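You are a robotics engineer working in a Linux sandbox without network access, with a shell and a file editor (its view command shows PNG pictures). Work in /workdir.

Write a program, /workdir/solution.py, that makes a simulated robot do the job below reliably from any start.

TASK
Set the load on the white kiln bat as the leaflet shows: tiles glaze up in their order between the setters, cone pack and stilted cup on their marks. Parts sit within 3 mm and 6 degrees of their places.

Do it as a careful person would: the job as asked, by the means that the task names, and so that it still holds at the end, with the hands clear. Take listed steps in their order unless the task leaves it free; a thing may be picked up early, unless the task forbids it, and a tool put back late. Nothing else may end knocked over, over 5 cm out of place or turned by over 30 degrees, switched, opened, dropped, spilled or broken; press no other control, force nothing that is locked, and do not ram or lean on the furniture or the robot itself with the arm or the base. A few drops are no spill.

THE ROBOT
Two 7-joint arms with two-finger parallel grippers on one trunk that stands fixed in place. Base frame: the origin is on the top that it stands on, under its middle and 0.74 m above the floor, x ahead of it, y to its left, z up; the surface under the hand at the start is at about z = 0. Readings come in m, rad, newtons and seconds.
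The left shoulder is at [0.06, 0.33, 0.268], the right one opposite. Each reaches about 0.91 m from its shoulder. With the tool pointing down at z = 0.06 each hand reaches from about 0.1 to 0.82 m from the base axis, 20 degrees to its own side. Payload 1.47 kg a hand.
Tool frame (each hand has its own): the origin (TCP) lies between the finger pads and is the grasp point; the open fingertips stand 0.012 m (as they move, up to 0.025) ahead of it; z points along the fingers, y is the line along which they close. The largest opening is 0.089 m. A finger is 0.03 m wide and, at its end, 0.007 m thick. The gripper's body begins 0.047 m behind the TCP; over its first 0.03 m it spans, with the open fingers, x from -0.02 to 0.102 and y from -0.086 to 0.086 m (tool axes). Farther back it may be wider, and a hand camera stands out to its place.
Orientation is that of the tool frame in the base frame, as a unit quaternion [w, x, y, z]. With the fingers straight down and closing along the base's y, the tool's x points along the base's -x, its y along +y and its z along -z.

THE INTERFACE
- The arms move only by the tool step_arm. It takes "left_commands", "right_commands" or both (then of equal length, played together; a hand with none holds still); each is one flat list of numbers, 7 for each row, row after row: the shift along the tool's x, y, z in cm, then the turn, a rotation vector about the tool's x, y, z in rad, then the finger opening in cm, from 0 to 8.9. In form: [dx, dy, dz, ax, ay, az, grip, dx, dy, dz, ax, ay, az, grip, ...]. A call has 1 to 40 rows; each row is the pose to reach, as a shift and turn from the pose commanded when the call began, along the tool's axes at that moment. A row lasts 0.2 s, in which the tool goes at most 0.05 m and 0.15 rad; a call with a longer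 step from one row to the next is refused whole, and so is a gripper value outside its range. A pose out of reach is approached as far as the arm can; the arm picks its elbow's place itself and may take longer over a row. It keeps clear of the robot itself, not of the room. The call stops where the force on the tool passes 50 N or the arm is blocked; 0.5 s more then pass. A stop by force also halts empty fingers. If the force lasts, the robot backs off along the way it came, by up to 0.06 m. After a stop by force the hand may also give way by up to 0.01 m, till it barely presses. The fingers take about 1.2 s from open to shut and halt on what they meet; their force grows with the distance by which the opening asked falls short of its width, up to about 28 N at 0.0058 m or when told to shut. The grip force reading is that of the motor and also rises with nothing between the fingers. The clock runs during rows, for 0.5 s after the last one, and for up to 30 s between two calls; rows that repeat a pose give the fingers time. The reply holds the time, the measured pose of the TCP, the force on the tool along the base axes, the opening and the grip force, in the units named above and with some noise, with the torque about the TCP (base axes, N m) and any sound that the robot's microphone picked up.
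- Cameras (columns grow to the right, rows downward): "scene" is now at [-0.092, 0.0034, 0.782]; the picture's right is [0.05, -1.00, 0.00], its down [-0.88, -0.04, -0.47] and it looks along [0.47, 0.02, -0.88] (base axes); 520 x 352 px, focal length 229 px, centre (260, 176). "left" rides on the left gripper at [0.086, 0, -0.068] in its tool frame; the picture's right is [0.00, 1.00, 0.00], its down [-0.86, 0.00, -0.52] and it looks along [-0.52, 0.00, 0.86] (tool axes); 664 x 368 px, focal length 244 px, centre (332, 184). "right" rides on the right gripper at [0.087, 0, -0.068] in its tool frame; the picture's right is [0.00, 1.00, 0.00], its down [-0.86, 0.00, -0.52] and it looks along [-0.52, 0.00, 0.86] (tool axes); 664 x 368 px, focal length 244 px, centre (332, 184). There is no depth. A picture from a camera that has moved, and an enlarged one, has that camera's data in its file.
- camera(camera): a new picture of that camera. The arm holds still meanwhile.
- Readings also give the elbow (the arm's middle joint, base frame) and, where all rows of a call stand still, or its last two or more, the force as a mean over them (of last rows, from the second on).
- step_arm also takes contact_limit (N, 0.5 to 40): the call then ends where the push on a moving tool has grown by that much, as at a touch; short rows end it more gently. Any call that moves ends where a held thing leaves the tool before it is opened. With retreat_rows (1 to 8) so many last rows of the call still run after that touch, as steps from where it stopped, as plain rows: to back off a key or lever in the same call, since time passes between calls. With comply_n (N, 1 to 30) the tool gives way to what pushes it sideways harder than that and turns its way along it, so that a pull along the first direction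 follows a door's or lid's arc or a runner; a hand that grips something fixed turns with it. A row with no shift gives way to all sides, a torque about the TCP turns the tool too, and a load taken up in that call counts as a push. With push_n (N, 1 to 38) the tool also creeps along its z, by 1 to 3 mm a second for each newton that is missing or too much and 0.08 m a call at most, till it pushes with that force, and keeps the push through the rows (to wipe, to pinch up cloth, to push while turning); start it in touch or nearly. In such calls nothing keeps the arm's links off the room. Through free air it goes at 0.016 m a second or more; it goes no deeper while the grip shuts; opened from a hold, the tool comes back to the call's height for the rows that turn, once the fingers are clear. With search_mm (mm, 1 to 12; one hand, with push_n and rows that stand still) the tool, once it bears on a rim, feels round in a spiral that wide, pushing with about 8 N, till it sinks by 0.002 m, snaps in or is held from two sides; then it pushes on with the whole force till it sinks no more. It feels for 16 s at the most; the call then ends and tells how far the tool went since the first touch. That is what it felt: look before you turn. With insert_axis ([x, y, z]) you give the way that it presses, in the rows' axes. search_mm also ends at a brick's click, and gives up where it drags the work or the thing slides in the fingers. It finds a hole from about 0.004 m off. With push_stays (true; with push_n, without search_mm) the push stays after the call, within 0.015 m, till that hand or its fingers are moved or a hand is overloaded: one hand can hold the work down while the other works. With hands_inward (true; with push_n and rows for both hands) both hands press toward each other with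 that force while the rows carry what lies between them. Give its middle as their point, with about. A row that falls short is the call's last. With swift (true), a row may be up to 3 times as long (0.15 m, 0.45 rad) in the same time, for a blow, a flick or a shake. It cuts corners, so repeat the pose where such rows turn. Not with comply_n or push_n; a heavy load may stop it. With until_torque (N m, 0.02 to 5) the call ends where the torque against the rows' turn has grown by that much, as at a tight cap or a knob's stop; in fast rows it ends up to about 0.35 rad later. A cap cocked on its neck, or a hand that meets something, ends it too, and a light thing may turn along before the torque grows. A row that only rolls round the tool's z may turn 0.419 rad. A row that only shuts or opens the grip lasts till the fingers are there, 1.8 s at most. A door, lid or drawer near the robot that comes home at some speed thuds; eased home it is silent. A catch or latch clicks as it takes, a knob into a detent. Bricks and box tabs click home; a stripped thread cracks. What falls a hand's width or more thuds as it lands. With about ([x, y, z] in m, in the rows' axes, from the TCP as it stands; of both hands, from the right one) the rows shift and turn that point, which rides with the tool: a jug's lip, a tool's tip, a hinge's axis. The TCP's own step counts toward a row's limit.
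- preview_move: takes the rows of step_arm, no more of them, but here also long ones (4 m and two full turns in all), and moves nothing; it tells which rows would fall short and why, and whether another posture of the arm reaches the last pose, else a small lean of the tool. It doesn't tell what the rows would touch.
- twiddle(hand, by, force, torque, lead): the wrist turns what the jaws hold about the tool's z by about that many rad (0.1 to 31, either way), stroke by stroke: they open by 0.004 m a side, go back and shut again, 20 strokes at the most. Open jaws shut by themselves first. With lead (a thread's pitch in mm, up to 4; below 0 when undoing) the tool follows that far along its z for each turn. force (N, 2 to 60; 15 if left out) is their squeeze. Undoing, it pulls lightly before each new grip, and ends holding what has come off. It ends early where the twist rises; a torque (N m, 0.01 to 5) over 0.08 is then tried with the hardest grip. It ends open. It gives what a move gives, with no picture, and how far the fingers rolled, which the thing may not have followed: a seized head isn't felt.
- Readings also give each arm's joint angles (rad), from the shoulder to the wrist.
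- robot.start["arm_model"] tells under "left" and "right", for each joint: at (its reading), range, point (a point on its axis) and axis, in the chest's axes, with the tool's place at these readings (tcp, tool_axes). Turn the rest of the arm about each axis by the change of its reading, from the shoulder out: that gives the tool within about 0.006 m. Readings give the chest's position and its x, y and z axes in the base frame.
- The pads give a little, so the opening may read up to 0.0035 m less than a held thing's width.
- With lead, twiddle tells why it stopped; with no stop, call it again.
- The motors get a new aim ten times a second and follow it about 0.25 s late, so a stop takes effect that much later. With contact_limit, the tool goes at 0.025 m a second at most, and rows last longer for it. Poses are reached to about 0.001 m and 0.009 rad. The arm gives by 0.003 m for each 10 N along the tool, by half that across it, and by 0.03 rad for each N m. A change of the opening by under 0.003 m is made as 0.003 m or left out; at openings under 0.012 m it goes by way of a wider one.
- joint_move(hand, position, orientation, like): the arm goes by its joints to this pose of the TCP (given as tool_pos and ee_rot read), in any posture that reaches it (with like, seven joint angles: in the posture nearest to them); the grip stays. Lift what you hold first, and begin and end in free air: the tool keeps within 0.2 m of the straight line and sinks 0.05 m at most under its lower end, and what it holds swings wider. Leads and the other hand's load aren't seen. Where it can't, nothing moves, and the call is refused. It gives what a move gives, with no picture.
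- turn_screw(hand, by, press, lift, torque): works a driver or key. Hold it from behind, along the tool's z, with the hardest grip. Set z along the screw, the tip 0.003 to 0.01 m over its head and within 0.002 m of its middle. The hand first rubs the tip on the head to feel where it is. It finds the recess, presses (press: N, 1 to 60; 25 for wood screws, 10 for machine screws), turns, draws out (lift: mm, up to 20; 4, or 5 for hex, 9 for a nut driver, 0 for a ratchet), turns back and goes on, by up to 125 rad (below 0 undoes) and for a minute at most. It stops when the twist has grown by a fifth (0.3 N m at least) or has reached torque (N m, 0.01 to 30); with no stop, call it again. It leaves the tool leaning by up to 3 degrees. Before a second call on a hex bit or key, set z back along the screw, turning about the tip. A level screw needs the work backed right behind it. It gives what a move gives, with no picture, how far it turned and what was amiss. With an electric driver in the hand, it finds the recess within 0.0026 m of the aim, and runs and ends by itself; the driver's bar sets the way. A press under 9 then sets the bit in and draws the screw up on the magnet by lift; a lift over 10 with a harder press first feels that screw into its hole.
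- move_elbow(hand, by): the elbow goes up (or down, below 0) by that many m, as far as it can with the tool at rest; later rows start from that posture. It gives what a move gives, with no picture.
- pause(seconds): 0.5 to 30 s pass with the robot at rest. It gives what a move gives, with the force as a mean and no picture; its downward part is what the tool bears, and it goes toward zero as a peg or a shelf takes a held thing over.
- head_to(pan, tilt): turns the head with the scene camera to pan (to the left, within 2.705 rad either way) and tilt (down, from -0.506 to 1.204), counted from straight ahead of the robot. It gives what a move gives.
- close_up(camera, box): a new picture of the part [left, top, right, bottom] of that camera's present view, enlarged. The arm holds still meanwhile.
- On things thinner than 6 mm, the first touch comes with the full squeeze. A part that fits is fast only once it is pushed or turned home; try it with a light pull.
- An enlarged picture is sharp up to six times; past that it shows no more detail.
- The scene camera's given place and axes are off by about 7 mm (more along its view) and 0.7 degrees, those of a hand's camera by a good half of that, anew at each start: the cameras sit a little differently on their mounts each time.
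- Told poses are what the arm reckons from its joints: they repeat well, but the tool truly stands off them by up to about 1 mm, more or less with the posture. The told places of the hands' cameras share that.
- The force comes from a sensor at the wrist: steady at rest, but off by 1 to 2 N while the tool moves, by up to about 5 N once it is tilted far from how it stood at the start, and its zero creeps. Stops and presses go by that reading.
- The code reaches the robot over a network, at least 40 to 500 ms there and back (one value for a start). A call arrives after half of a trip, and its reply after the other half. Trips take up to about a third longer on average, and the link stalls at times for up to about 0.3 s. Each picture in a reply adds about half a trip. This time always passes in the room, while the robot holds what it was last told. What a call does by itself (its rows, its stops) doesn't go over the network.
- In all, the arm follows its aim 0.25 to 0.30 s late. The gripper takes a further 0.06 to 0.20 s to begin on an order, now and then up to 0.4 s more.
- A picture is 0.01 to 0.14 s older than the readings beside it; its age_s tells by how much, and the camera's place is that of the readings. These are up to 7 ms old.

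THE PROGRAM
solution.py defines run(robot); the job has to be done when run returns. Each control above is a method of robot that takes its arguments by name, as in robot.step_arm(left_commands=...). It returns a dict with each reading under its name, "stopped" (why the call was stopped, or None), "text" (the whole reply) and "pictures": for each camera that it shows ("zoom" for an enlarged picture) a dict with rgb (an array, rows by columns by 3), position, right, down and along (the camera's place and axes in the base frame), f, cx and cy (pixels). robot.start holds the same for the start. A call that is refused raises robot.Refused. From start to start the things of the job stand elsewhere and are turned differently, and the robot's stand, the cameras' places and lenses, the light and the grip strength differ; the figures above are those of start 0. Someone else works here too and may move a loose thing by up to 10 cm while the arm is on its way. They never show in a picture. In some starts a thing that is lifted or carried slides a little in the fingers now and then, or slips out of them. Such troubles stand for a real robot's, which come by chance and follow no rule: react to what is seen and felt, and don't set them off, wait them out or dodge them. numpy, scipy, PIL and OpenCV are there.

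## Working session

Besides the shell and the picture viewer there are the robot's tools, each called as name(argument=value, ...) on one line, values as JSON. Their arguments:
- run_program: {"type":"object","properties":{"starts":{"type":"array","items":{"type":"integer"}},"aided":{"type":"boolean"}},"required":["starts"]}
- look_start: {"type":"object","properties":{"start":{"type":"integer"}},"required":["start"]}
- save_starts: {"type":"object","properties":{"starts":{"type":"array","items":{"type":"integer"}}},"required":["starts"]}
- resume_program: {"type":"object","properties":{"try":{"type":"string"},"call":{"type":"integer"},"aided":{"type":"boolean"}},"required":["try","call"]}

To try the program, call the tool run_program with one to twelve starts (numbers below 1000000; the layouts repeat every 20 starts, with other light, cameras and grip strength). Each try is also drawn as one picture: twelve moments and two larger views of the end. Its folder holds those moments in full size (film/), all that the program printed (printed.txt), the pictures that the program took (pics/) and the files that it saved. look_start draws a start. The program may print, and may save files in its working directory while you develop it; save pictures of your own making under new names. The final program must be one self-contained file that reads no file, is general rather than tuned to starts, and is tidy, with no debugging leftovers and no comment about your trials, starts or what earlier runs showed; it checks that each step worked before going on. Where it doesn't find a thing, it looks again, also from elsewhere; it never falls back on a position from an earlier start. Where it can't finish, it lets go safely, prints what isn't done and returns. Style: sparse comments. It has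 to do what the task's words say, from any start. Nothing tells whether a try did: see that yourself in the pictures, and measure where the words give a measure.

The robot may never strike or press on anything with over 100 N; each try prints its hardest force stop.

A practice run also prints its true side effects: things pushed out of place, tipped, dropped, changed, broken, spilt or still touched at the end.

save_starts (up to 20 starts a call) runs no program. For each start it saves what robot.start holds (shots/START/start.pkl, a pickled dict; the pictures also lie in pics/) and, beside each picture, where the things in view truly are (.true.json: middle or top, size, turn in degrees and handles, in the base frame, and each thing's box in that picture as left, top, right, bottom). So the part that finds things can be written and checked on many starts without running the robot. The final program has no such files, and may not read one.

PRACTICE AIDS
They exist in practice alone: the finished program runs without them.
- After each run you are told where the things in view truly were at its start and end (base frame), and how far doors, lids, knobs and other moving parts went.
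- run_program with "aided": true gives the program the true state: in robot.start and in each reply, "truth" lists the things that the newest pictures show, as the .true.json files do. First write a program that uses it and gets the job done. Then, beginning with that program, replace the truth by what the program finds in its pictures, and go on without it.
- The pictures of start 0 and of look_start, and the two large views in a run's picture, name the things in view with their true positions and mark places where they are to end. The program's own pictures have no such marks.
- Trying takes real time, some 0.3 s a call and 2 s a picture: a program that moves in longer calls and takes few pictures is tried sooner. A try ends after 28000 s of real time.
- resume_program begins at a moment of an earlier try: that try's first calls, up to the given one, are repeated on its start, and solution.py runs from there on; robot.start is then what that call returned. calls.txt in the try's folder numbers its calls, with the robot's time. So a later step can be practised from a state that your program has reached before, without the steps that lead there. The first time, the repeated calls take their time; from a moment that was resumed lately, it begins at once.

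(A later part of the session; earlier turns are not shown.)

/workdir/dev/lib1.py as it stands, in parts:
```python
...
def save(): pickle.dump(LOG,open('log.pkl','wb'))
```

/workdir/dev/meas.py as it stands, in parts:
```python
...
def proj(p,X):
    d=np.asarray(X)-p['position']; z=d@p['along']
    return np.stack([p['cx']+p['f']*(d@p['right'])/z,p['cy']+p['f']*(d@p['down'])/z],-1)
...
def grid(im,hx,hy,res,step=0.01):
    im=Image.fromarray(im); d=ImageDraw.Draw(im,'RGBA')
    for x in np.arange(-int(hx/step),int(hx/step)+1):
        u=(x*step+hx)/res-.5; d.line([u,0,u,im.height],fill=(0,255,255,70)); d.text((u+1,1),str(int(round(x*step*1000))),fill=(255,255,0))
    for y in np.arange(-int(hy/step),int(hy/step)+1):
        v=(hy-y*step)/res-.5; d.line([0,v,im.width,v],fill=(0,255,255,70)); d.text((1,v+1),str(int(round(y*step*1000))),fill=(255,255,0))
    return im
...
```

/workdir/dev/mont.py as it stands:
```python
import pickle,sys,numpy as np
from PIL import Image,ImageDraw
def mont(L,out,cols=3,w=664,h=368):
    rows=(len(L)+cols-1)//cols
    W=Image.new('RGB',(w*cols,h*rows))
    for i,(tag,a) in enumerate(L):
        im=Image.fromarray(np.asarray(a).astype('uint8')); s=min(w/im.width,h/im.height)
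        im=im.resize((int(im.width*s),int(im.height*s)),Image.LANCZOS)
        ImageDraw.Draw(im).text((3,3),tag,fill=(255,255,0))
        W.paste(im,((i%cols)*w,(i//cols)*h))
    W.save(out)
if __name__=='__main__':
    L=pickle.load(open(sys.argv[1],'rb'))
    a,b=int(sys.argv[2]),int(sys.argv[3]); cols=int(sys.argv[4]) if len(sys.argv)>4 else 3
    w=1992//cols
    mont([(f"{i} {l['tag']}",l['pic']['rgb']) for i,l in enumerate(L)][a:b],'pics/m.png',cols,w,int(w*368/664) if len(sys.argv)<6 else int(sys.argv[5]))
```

```bash
cd /workdir; grep -E '^[0-9.]+ [lr] ' runs/005_start0/printed.txt | cut -c1-150 | sed 's/stopped in row.*/STOP/' | head -42; python3 dev/mont.py runs/005_start0/log.pkl 0 28 4
```

```text
5.1 l [0.3422 0.2375 0.3399] err [-0.  -0.1  0.2] [-0.001 -0.002 -0.001] None [0.1, -0.1, 0.2] 0.0888 0.0 [0.408, -0.62, -0.065, 2.269, -0.037, 1.489,
9.8 l [0.33 0.3  0.33] err [0.1 0.2 0. ] [-0.004  0.001  0.003] None [-0.2, -0.2, -0.1] 0.0888 0.1 [-0.204, -0.73, 0.208, 2.349, 0.141, 1.513, 1.517]
12.7 l [0.33   0.0373 0.2585] err [-1.1 -0.  -1.7] [ 0.004 -0.001 -0.001] None [-1.2, 0.9, 0.4] 0.0888 0.1 [0.225, -0.536, 0.195, 2.714, 1.37, 1.023, 
18.0 r [ 0.3338 -0.0976  0.2559] err [0.3 0.7 0.1] [-0.005  0.003  0.002] None [0.1, 0.0, -0.2] 0.0888 0.1 [0.6, -0.387, 0.093, 2.339, 0.037, 1.194, 0
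20.1 r [ 0.33 -0.08  0.24] err [-0.1 -0.1  0. ] [ 0.004 -0.004 -0.   ] None [0.1, 0.1, 0.1] 0.0888 0.0 [0.548, -0.36, 0.178, 2.361, 0.07, 1.133, 0.686
21.4 r [ 0.33 -0.08  0.24] err [-0.2 -0.1  0. ] [ 0.004 -0.004  0.   ] None [-0.1, 0.0, 0.1] 0.0888 0.1 [0.548, -0.361, 0.178, 2.361, 0.07, 1.133, 0.6
22.8 r [ 0.33 -0.08  0.24] err [-0.1 -0.1 -0.1] [-0.006  0.006  0.   ] None [0.0, 0.1, -0.2] 0.0888 0.0 [0.548, -0.349, 0.18, 2.349, 0.066, 1.145, 0.6
27.2 r [ 0.33 -0.08  0.24] err [ 0.4 -0.2  0.2] [ 0.003  0.    -0.003] None [0.0, -0.1, 0.0] 0.0888 0.1 [0.284, -0.386, 0.41, 2.354, 0.168, 1.147, 2.1
28.5 r [ 0.33 -0.08  0.24] err [-0.5 -0.3  0.1] [ 0.003  0.    -0.003] None [-0.1, 0.0, -0.2] 0.0888 0.1 [0.286, -0.387, 0.41, 2.356, 0.169, 1.148, 2.
29.8 r [ 0.33 -0.08  0.24] err [0.6 0.5 0.1] [ 0.004  0.001 -0.003] None [-0.1, -0.1, -0.2] 0.0888 0.0 [0.284, -0.382, 0.412, 2.353, 0.168, 1.147, 2.1
32.2 r [ 0.3306 -0.0795  0.2401] err [ 0.  -0.3 -0.1] [-0.007 -0.001  0.006] None [-0.2, 0.1, 0.0] 0.0451 0.1 [0.284, -0.38, 0.414, 2.351, 0.162, 1.14
34.8 r [ 0.3306 -0.0798  0.24  ] err [ 0.1  0.  -0.1] [0. 0. 0.] None [-0.2, 0.0, 0.1] 0.0888 0.1 [0.284, -0.38, 0.414, 2.351, 0.162, 1.148, 2.171]
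36.5 r [ 0.393 -0.091  0.14 ] err [-0.4 -0.3 -0.1] [ 0.    -0.     0.001] None [-0.1, -0.2, -0.1] 0.0659 0.1 [0.199, -0.082, 0.421, 2.398, 0.047, 0.81
38.0 r [ 0.393  -0.091   0.0746] err [0.1 0.7 0.6] [-0.    -0.003  0.001] None [0.0, 0.0, 0.1] 0.0659 0.1 [0.199, 0.079, 0.421, 2.454, -0.056, 0.614, 
39.3 r [ 0.393  -0.091   0.0746] err [ 0.2 -0.4 -0.6] [ 0.001 -0.001  0.001] None [-0.1, 0.0, 0.1] 0.0659 0.1 [0.199, 0.079, 0.419, 2.457, -0.056, 0.6
41.6 r [ 0.393  -0.091   0.0446] err [-0.2  0.   0.4] [-0.     0.    -0.005] None [-0.1, -0.1, 0.0] 0.0659 0.2 [0.213, 0.164, 0.398, 2.468, -0.126, 0.
44.5 r [ 0.3928 -0.091   0.045 ] err [ 0.  -0.1  0. ] [ 0.001  0.001 -0.   ] None [-0.1, -0.1, 0.1] 0.05 27.8 [0.213, 0.164, 0.398, 2.466, -0.124, 0.5
46.4 r [ 0.393 -0.091  0.2  ] err [ 0.5  0.6 -0.6] [-0.007  0.004  0.004] None [-0.3, 0.1, -0.4] 0.05 27.9 [0.201, -0.173, 0.408, 2.297, 0.077, 1.012,
48.4 r [ 0.33 -0.08  0.24] err [-0.3  0.1  0.3] [ 0.006 -0.003 -0.003] None [-0.1, 0.0, -0.4] 0.05 27.3 [0.269, -0.393, 0.426, 2.358, 0.176, 1.145, 2.
52.9 r [ 0.33 -0.08  0.24] err [ 0.1 -0.5 -0.1] [0.004 0.002 0.   ] None [0.0, 0.0, -0.5] 0.05 27.4 [0.506, -0.361, 0.213, 2.358, 0.087, 1.138, 0.668]
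56.5 r [ 0.33 -0.08  0.32] err [0.2 1.2 0.8] [-0.006 -0.003  0.004] None [0.0, -0.1, -0.7] 0.05 27.4 [0.361, -0.396, 0.321, 2.143, 0.117, 1.379, 1.681
59.1 r [ 0.393 -0.091  0.2  ] err [-0.6  0.  -0.6] [ 0.001  0.001 -0.005] None [0.0, 0.0, -0.2] 0.05 27.8 [0.223, -0.18, 0.382, 2.307, 0.082, 1.004, 2
61.1 r [ 0.393  -0.091   0.0546] err [-0.9 -0.7 -0.1] [-0.003  0.     0.004] None [-0.1, 0.0, -0.4] 0.05 27.2 [0.225, 0.133, 0.391, 2.468, -0.098, 0.5
62.5 r [ 0.393  -0.091   0.0546] err [ 0.4 -0.2 -0.6] [ 0.007 -0.002 -0.005] None [0.1, 0.0, -0.2] 0.05 27.2 [0.222, 0.134, 0.391, 2.468, -0.087, 0.54
64.8 r [ 0.393  -0.091   0.0416] err [0.8 0.1 3.5] [-0.     0.    -0.005] STOP
66.5 r [ 0.3938 -0.0909  0.0451] err [ 0.   0.  -0.1] [0. 0. 0.] None [0.0, 0.0, 0.2] 0.0659 0.0 [0.23, 0.166, 0.379, 2.464, -0.122, 0.527, 2.321]
68.2 r [ 0.393 -0.091  0.14 ] err [-0.5  0.7  0.2] [-0.001 -0.001  0.007] None [0.0, 0.0, -0.2] 0.0659 0.1 [0.22, -0.082, 0.403, 2.396, 0.042, 0.819, 
70.3 r [ 0.234 -0.206  0.14 ] err [-0.1 -0.4  0.3] [-0.     0.003 -0.   ] None [0.1, 0.1, 0.0] 0.0659 0.1 [0.37, -0.925, 0.271, 2.988, 0.248, 1.077, 1
71.8 r [ 0.234  -0.206   0.0908] err [0.3 0.6 0.1] [-0.003 -0.    -0.001] None [-0.1, 0.1, 0.1] 0.0659 0.1 [0.387, -0.782, 0.323, 3.079, 0.3, 0.843, 1
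73.0 r [ 0.234  -0.206   0.0908] err [ 0.4 -0.7  0.3] [-0.003 -0.    -0.001] None [0.1, 0.0, 0.0] 0.0659 0.0 [0.386, -0.785, 0.319, 3.081, 0.298, 0.84
75.4 r [ 0.234  -0.206   0.0608] err [-0.8  0.3 -0. ] [ 0.004  0.002 -0.   ] None [0.0, 0.0, 0.2] 0.0659 0.0 [0.398, -0.648, 0.34, 3.121, 0.34, 0.665,
77.8 r [ 0.2332 -0.2057  0.0608] err [0.2 0.  0.3] [-0.     0.    -0.001] None [0.3, 0.3, 0.1] 0.05 26.1 [0.398, -0.648, 0.34, 3.121, 0.34, 0.667, 1.9
79.7 r [ 0.234 -0.206  0.2  ] err [-0.4 -0.2 -1. ] [ 0.    -0.003 -0.   ] None [0.0, 0.2, -2.1] 0.05 26.3 [0.347, -1.002, 0.234, 2.85, 0.204, 1.283, 1
82.3 r [ 0.33 -0.08  0.24] err [0.2 0.7 0.4] [-0.     0.006  0.007] None [-0.1, 0.0, -2.1] 0.05 26.0 [0.269, -0.382, 0.428, 2.347, 0.175, 1.154, 2.161
86.7 r [ 0.33 -0.08  0.24] err [-0.1  0.3  0.1] [-0.    -0.004 -0.004] None [0.0, 0.1, -1.9] 0.05 26.5 [0.504, -0.361, 0.222, 2.358, 0.082, 1.134, 0.6
90.1 r [ 0.33 -0.08  0.32] err [ 0.   0.  -0.2] [ 0.001 -0.003  0.002] None [-0.2, 0.2, -2.0] 0.05 26.6 [0.314, -0.41, 0.353, 2.152, 0.141, 1.375, 1.6
92.8 r [ 0.234 -0.206  0.2  ] err [-0.7 -0.5  0.1] [-0.001  0.001 -0.001] None [-0.3, 0.4, -2.1] 0.05 25.8 [0.298, -1.009, 0.272, 2.843, 0.239, 1.299,
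94.6 r [ 0.234  -0.206   0.0708] err [-0.8  0.3  0.1] [-0.  0. -0.] None [-0.5, 0.1, -1.8] 0.05 26.8 [0.36, -0.707, 0.389, 3.107, 0.374, 0.74, 1.899]
95.9 r [ 0.234  -0.206   0.0708] err [ 0.5  0.3 -0.2] [ 0.  0. -0.] None [-0.1, 0.1, -1.7] 0.05 26.6 [0.356, -0.7, 0.389, 3.105, 0.372, 0.735, 1.897]
97.9 r [ 0.234  -0.206   0.0578] err [0.4 0.1 7. ] [ 0.  0. -0.] STOP
99.6 r [ 0.2344 -0.2059  0.0648] err [0.2 0.1 0.1] [0. 0. 0.] None [-0.1, 0.0, 0.3] 0.0644 0.1 [0.356, -0.667, 0.394, 3.11, 0.38, 0.698, 1.895]
101.1 r [ 0.234 -0.206  0.14 ] err [-0.7 -0.3 -0.7] [ 0.     0.    -0.001] None [0.0, -0.1, 0.0] 0.0644 0.0 [0.323, -0.942, 0.328, 2.991, 0.3, 1.086, 
```

View /workdir/pics/m.png

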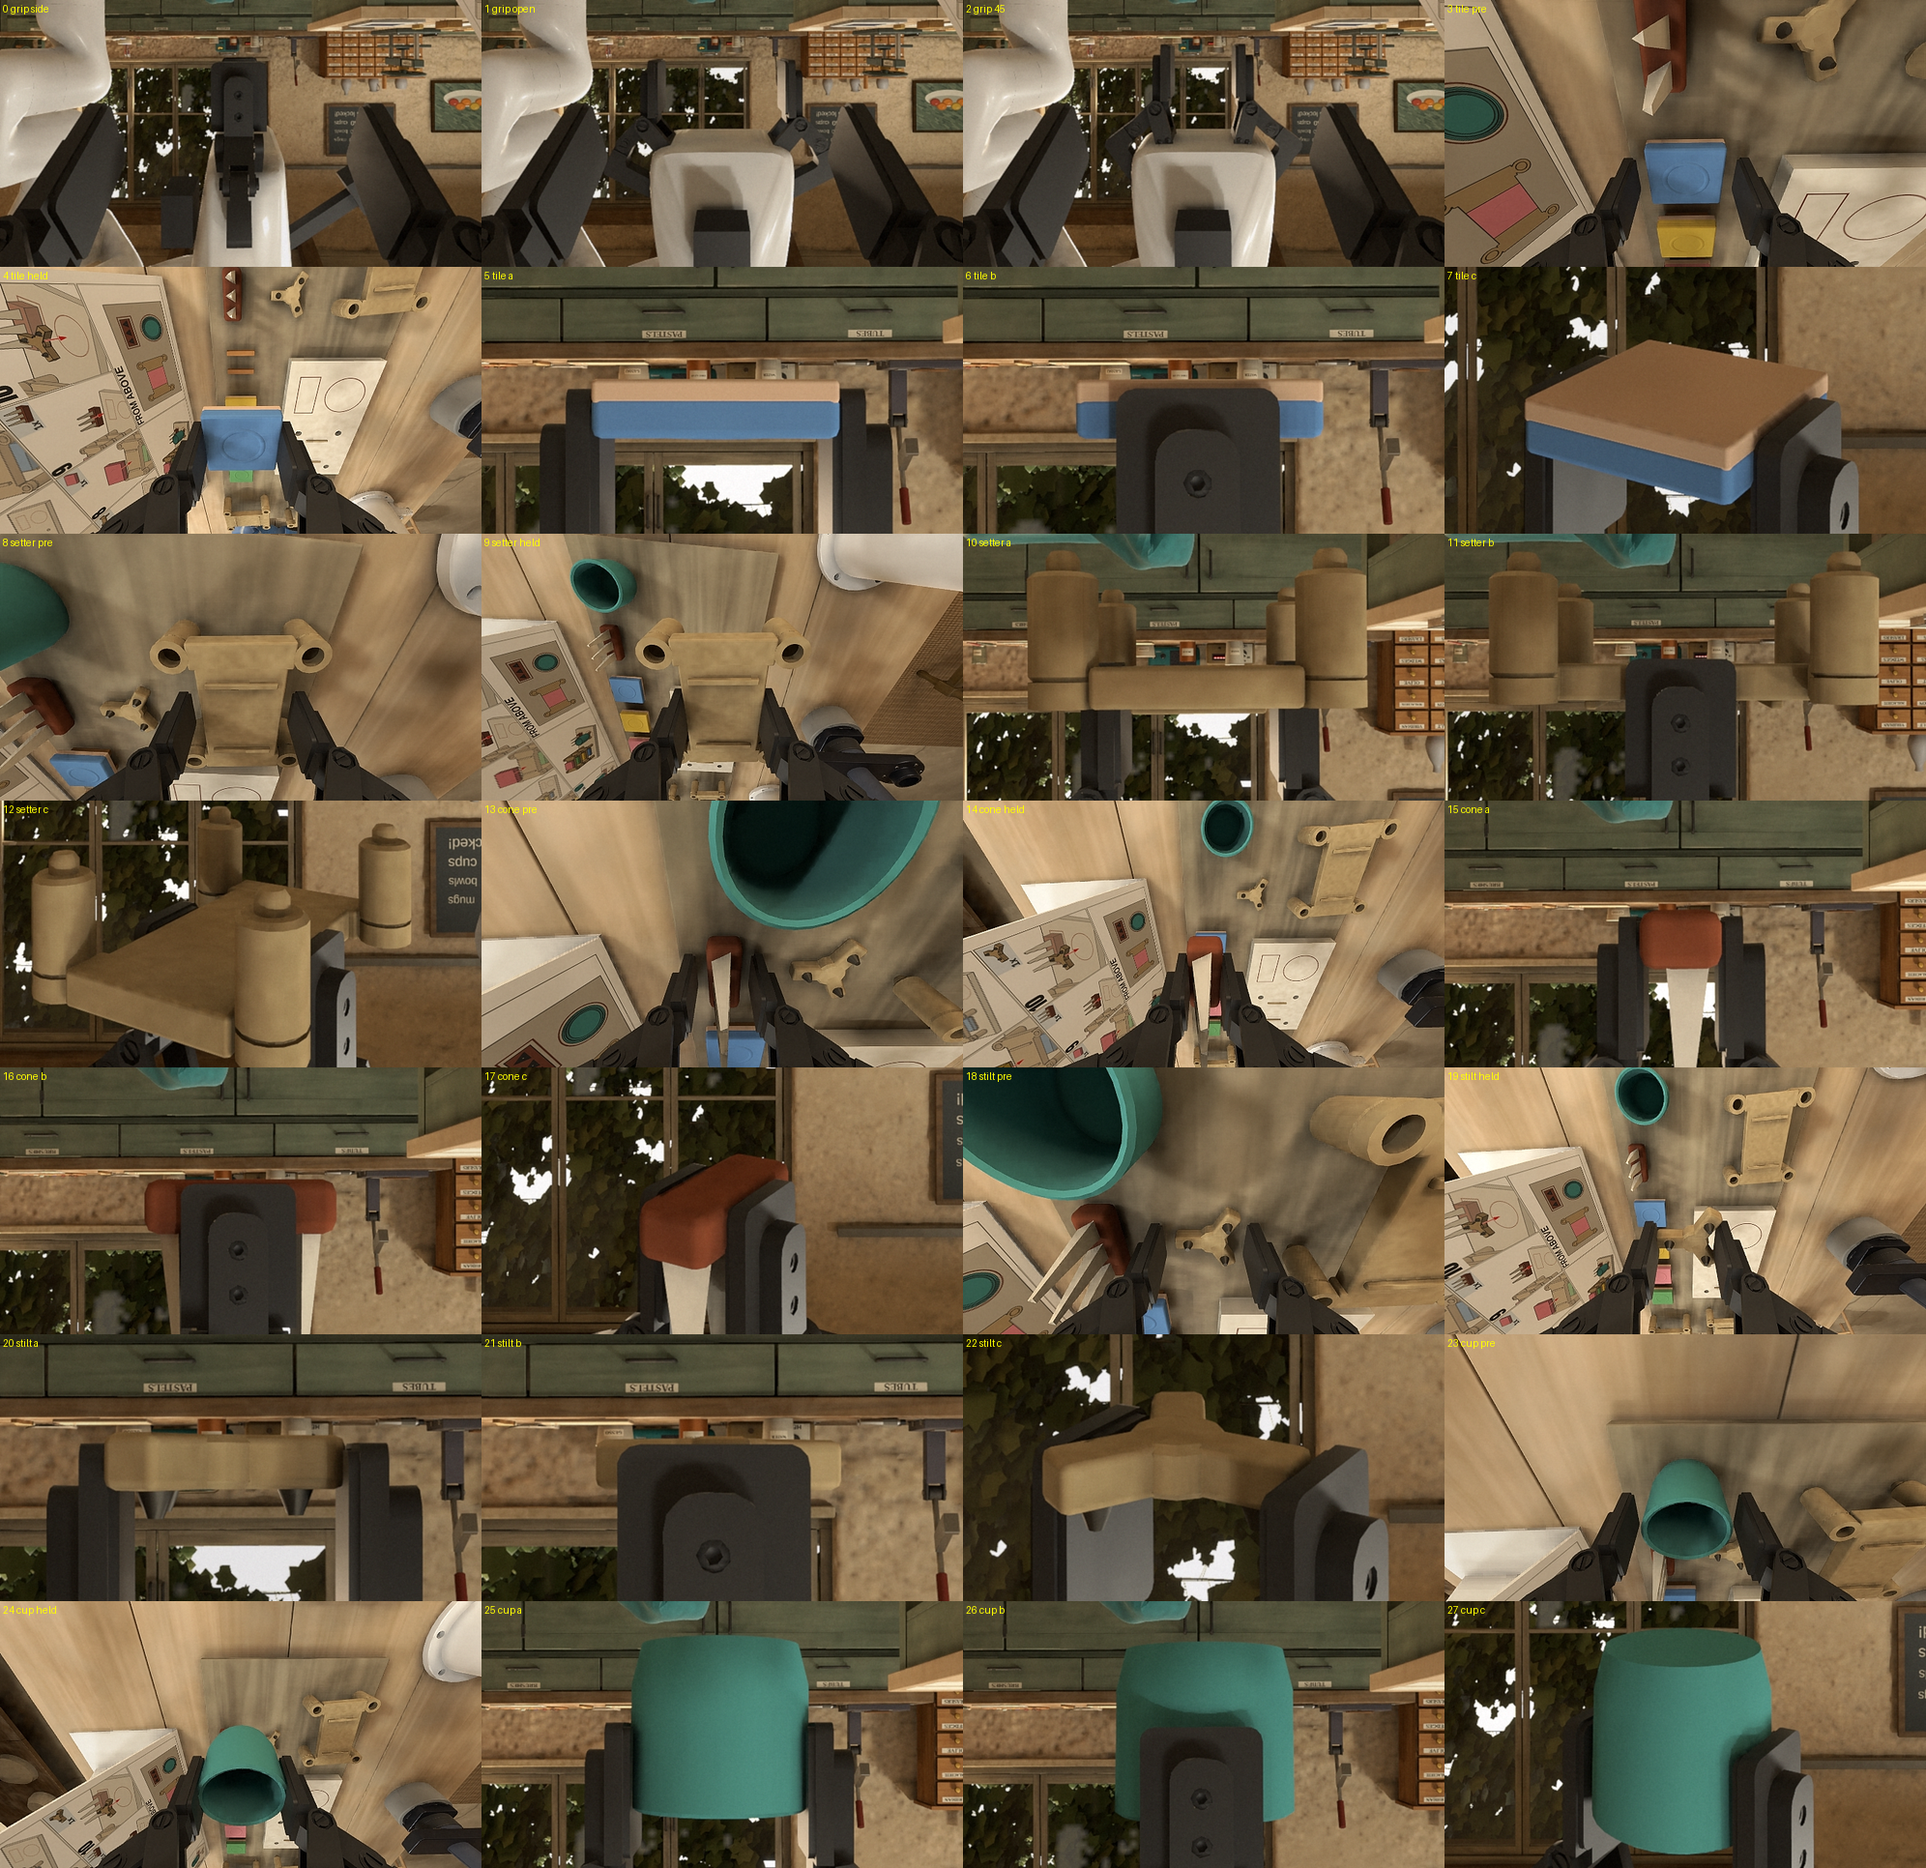

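```bash
cd /workdir; cat > dev/meas2.py <<'E'
import sys; sys.path.insert(0,'dev')
from meas import *
def side(l,dy,hx,hy,res,zc):
    p=l['pic']; t=np.array(l['read']['right_tool_pos'])
    xs=np.arange(-hx,hx,res)+res/2; ys=np.arange(hy,-hy,-res)-res/2
    X,Y=np.meshgrid(xs,ys)
    W=np.stack([t[0]+X,t[1]+dy+0*X,t[2]+zc+Y],-1)
    uv=proj(p,W).astype(np.float32)-0.5
    im=cv2.remap(p['rgb'],uv[...,0],uv[...,1],cv2.INTER_CUBIC)
    im=(255*(im/255)**0.7).astype('uint8')
    return grid(im,hx,hy,res)
L=pickle.load(open('runs/005_start0/log.pkl','rb'))
W=Image.new('RGB',(1950,1600))
W.paste(side(L[11],0.036,0.06,0.03,0.000125,-0.03),(0,0))
W.paste(side(L[25],0,0.035,0.03,0.000125,-0.02),(970,0))
W.paste(side(L[15],0.026,0.025,0.03,0.000125,-0.01),(1540,0))
W.paste(side(L[20],0.0,0.04,0.015,0.0001,-0.02),(0,490))
W.paste(side(L[5],0.025,0.04,0.015,0.0001,-0.02),(810,490))
W.paste(side(L[0],0.0,0.08,0.1,0.00025,0.07),(0,800))
W.paste(side(L[1],0.0,0.09,0.1,0.00025,0.07),(650,800))
W.paste(side(L[2],0.0,0.07,0.1,0.00025,0.07),(1380,800))
W.save('pics/m.png')
E
python3 dev/meas2.py; grep -E '^[0-9.]+ [lr] ' runs/005_start0/printed.txt | grep -E 'stopped|None.* 2[0-9]\.[0-9] ' | cut -c1-60,60-400 | sed 's/stopped in row.*got/STOP/' | cut -c1-125 | sed -n '16,50p' | awk 'NR%3==0 || /STOP/'
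```

```text
97.9 r [ 0.234  -0.206   0.0578] err [0.4 0.1 7. ] [ 0.  0. -0.] STOP [0.0, 0.1, -1.8] 0.05 26.6 [0.356, -0.667, 0.394, 3.11,
115.8 r [ 0.33 -0.08  0.24] err [-0.2 -0.3 -0.1] [-0.003  0.003  0.003] None [0.1, -0.1, -0.2] 0.0218 27.3 [0.166, -0.405, 0.
126.2 r [ 0.401 -0.176  0.2  ] err [-0.5 -0.9 -0.1] [-0.001  0.004 -0.005] None [-0.1, 0.0, -0.1] 0.0218 27.8 [0.063, -0.307,
131.9 r [ 0.401 -0.176  0.036] err [0.3 0.  2.9] [-0.001 -0.004 -0.002] STOP [0.1, -0.2, 0.7] 0.0218 27.5 [0.04, 0.08, 0.374,
148.6 r [ 0.33 -0.08  0.24] err [ 0.   0.1 -0.4] [ 0.007 -0.004  0.003] None [0.0, -0.1, 0.2] 0.0407 22.8 [0.159, -0.414, 0.5
159.1 r [ 0.3335 -0.174   0.2   ] err [-0.8 -0.7 -0.1] [ 0.     0.003 -0.002] None [-0.1, -0.1, 0.1] 0.0407 22.8 [0.106, -0.5
164.6 r [ 0.3335 -0.174   0.0344] err [ 0.6 -0.3  3.5] [ 0.003 -0.     0.001] STOP [0.0, 0.1, 0.9] 0.0407 23.0 [0.026, -0.098
182.4 r [ 0.33 -0.08  0.24] err [ 0.3  1.2 -1. ] [-0.001 -0.004 -0.   ] None [0.0, -0.1, -0.1] 0.0507 27.5 [0.089, -0.424, 0.
193.0 r [ 0.375 -0.26   0.2  ] err [-1.2 -0.5  0.2] [ 0.    -0.     0.001] None [0.0, 0.3, 0.0] 0.0507 27.7 [-0.061, -0.499, 
198.6 r [ 0.375  -0.26    0.0553] err [-0.2 -0.5  2.7] [0.    0.003 0.004] STOP [0.3, -0.1, 0.8] 0.0507 27.4 [-0.094, -0.147,
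```

View /workdir/pics/m.png

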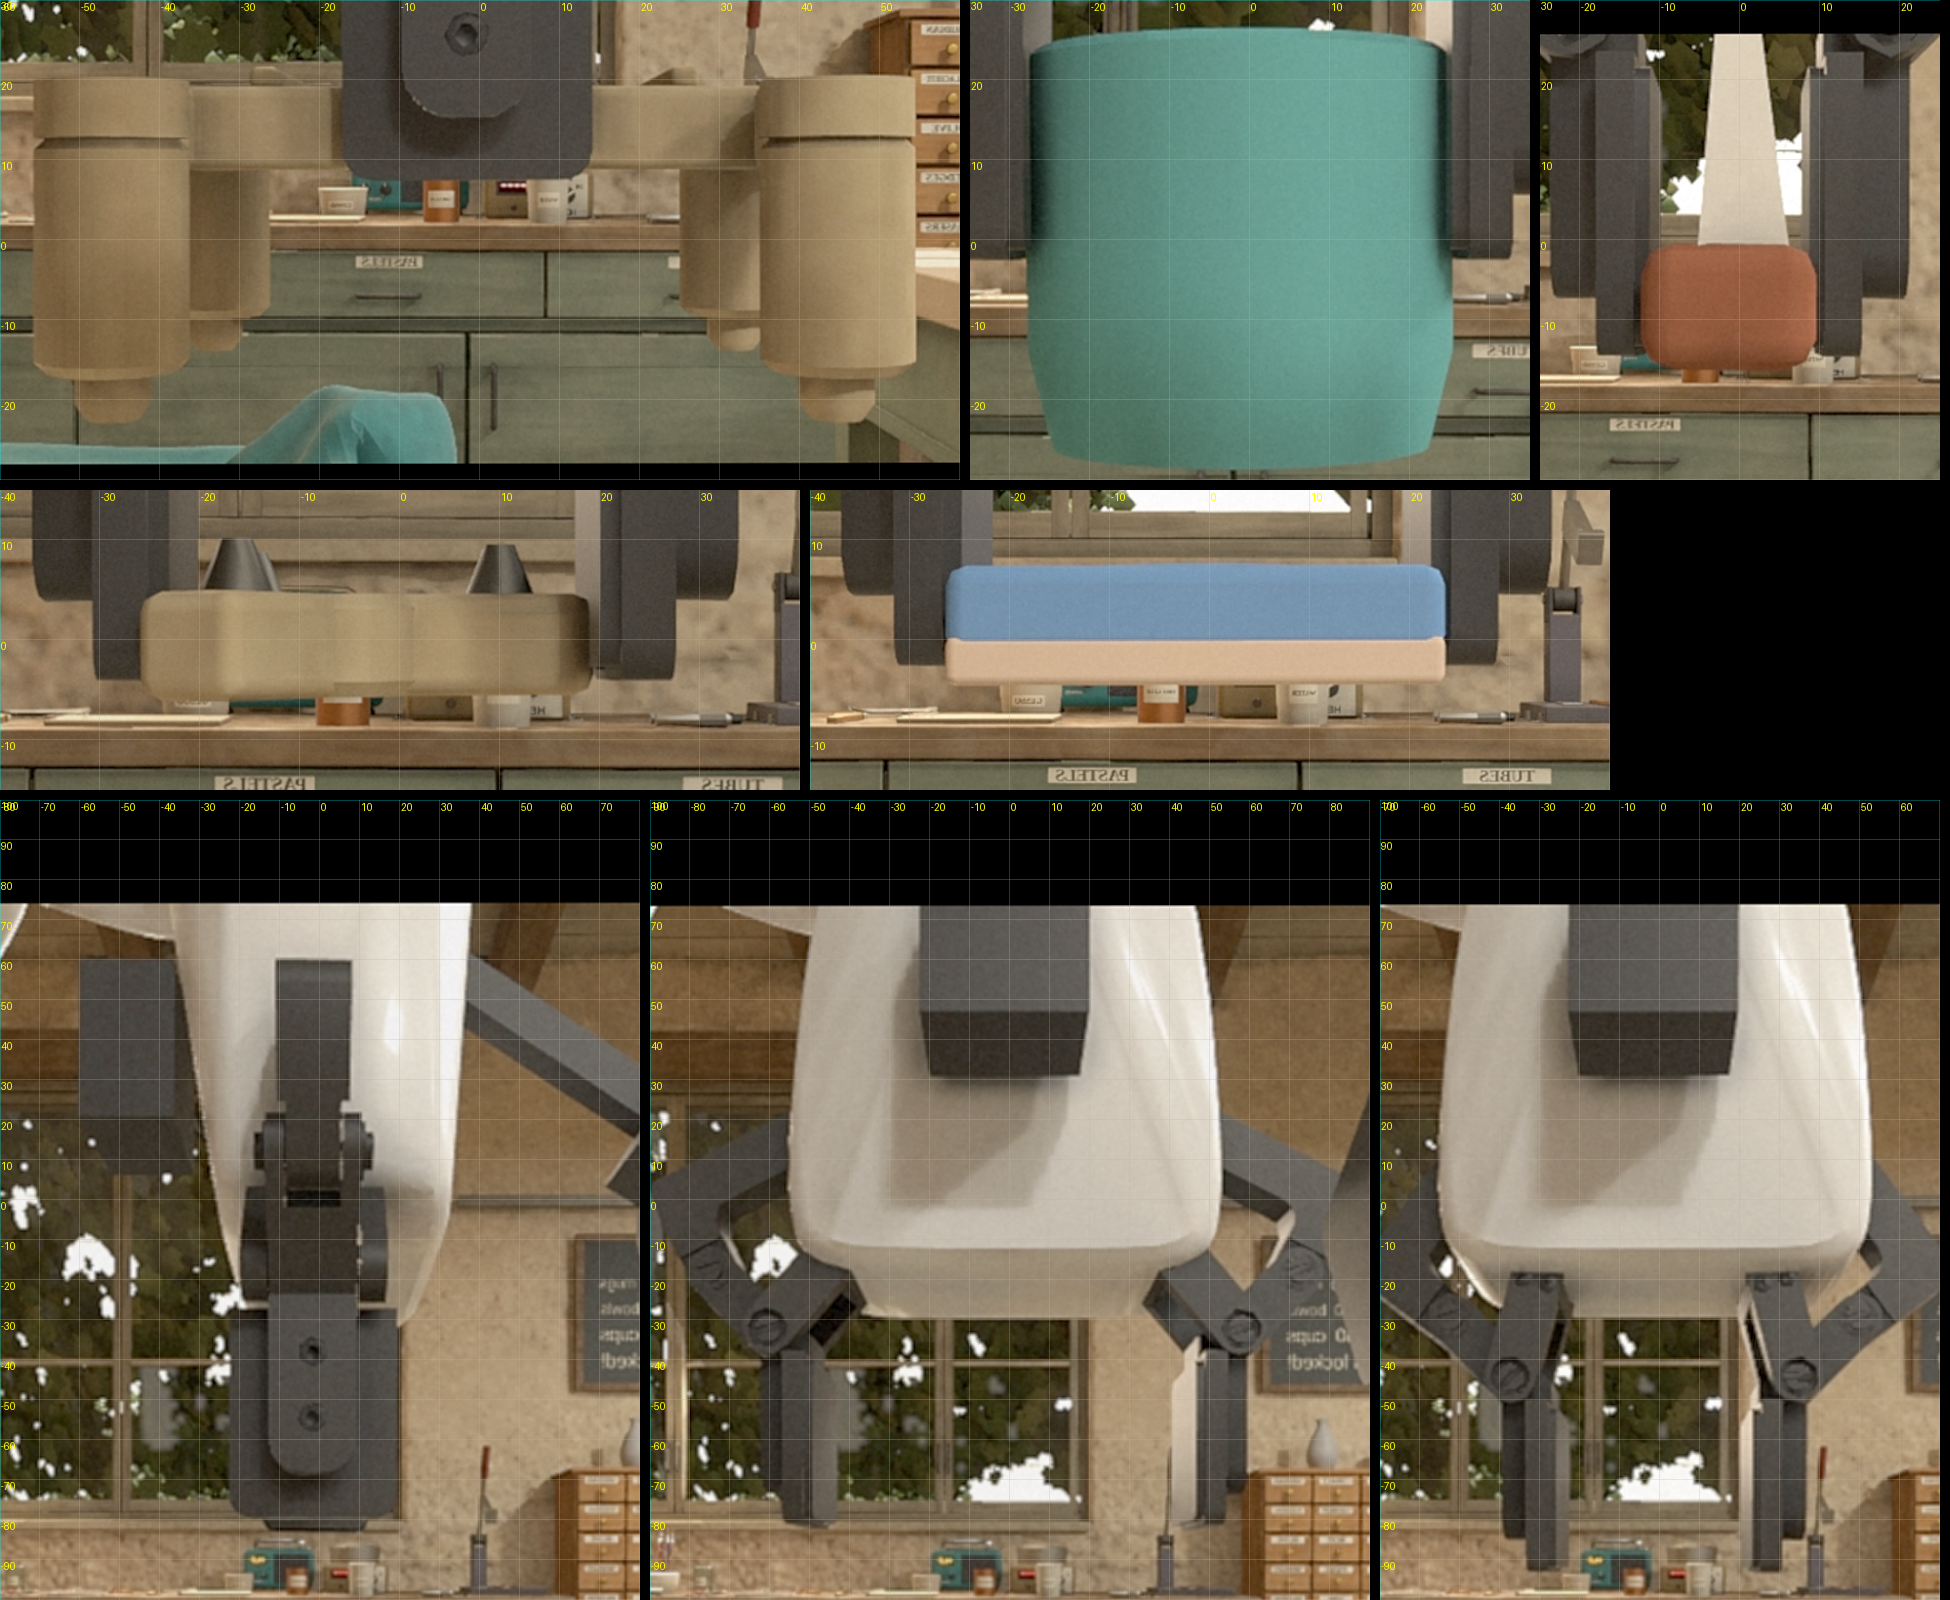

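```bash
cd /workdir; cat > dev/col.py <<'E'
import sys; sys.path.insert(0,'dev')
from meas import *
import json
import matplotlib
E
cat > dev/col.py <<'E'
import sys; sys.path.insert(0,'dev')
from meas import *
import json
from collections import defaultdict
D=defaultdict(list)
tiles=[]
for s in range(20):
    d=pickle.load(open(f'shots/{s}/start.pkl','rb'))
    for c in ['left','right','scene']:
        p=d['pictures'][c]; th=json.load(open(f'shots/{s}/pics/000_{c}.true.json'))['things']
        for t in th:
            if 'yaw' not in t: continue
            n=t['name']; a=np.radians(t['yaw']); ex=np.array([np.cos(a),np.sin(a),0]); ey=np.array([-ex[1],ex[0],0]); C=np.array(t['centre'])
            if 'unfired tile' in n: X=C+[0,0,0.006]
            elif 'setter' in n: X=C+[0,0,0.019]
            elif 'bat' in n: X=C+[0,0,0.006]+0.01*ex+0.03*ey
            elif 'board' in n: X=C+[0,0,0.002]+0.04*ey
            elif 'cup' in n: X=C+[0,0,0.0]
            else: continue
            if (X-p['position'])@p['along']<0.05: continue
            u,v=proj(p,X).astype(int); H,W=p['rgb'].shape[:2]
            if 3<u<W-3 and 3<v<H-3: D[n].append(np.median(p['rgb'][v-2:v+3,u-2:u+3].reshape(-1,3),0))
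    im=np.vstack([d['pictures']['right']['rgb'][:200,100:560]])
    tiles.append(im)
for n,v in D.items():
    v=np.array(v); hsv=cv2.cvtColor((v/255).astype('float32')[None],cv2.COLOR_RGB2HSV)[0]
    hsv[:,0]=np.where(hsv[:,0]>300,hsv[:,0]-360,hsv[:,0])
    l=np.log(v+3); 
    q=lambda x:np.round(np.percentile(x,[2,10,50,90,98]),2)
    print(n,len(v),'H',q(hsv[:,0]),'S',q(hsv[:,1]),'V',q(hsv[:,2]),'\n    r-g',q(l[:,0]-l[:,1]),'b-g',q(l[:,2]-l[:,1]))
Image.fromarray(np.vstack([np.hstack(tiles[i*4:i*4+4]) for i in range(5)])).save('pics/m.png')
E
python3 dev/col.py
```

```text
test kiln bat 44 H [29.07 31.46 35.5  38.42 43.26] S [0.17 0.2  0.25 0.29 0.31] V [0.54 0.62 0.7  0.8  0.86] 
    r-g [0.06 0.09 0.1  0.14 0.16] b-g [-0.21 -0.2  -0.18 -0.14 -0.1 ]
blue unfired tile 60 H [208.09 209.26 210.56 213.01 213.81] S [0.36 0.36 0.41 0.45 0.47] V [0.35 0.4  0.49 0.57 0.63] 
    r-g [-0.36 -0.31 -0.28 -0.24 -0.22] b-g [0.18 0.2  0.23 0.27 0.29]
tile setter 115 H [31.25 32.73 34.17 36.92 40.53] S [0.34 0.43 0.47 0.5  0.52] V [0.42 0.48 0.57 0.65 0.74] 
    r-g [0.1  0.18 0.22 0.25 0.27] b-g [-0.45 -0.43 -0.4  -0.35 -0.3 ]
yellow unfired tile 59 H [39.29 40.3  41.86 43.6  46.4 ] S [0.68 0.7  0.73 0.75 0.76] V [0.46 0.53 0.62 0.7  0.8 ] 
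    r-g [0.17 0.21 0.24 0.27 0.3 ] b-g [-1.09 -1.07 -1.01 -0.96 -0.93]
green unfired tile 58 H [ 96.23  98.75 104.44 109.52 113.86] S [0.38 0.39 0.42 0.44 0.44] V [0.35 0.4  0.46 0.53 0.57] 
    r-g [-0.43 -0.39 -0.36 -0.31 -0.29] b-g [-0.56 -0.56 -0.53 -0.48 -0.46]
pink unfired tile 59 H [-1.57  0.74  3.16  5.2   5.51] S [0.38 0.41 0.44 0.47 0.48] V [0.46 0.56 0.64 0.71 0.78] 
    r-g [0.45 0.49 0.52 0.56 0.58] b-g [-0.08 -0.07 -0.04 -0.01  0.02]
teal unfired cup 53 H [125.15 147.82 159.47 165.77 167.12] S [0.35 0.41 0.54 0.81 0.85] V [0.04 0.05 0.14 0.31 0.33] 
    r-g [-1.2  -1.1  -0.71 -0.49 -0.4 ] b-g [-0.34 -0.29 -0.19 -0.14 -0.11]
kiln load ware board 58 H [29.55 31.12 33.27 36.18 40.11] S [0.21 0.34 0.38 0.42 0.44] V [0.33 0.36 0.47 0.59 0.63] 
    r-g [0.09 0.15 0.18 0.22 0.23] b-g [-0.34 -0.32 -0.28 -0.24 -0.14]
```

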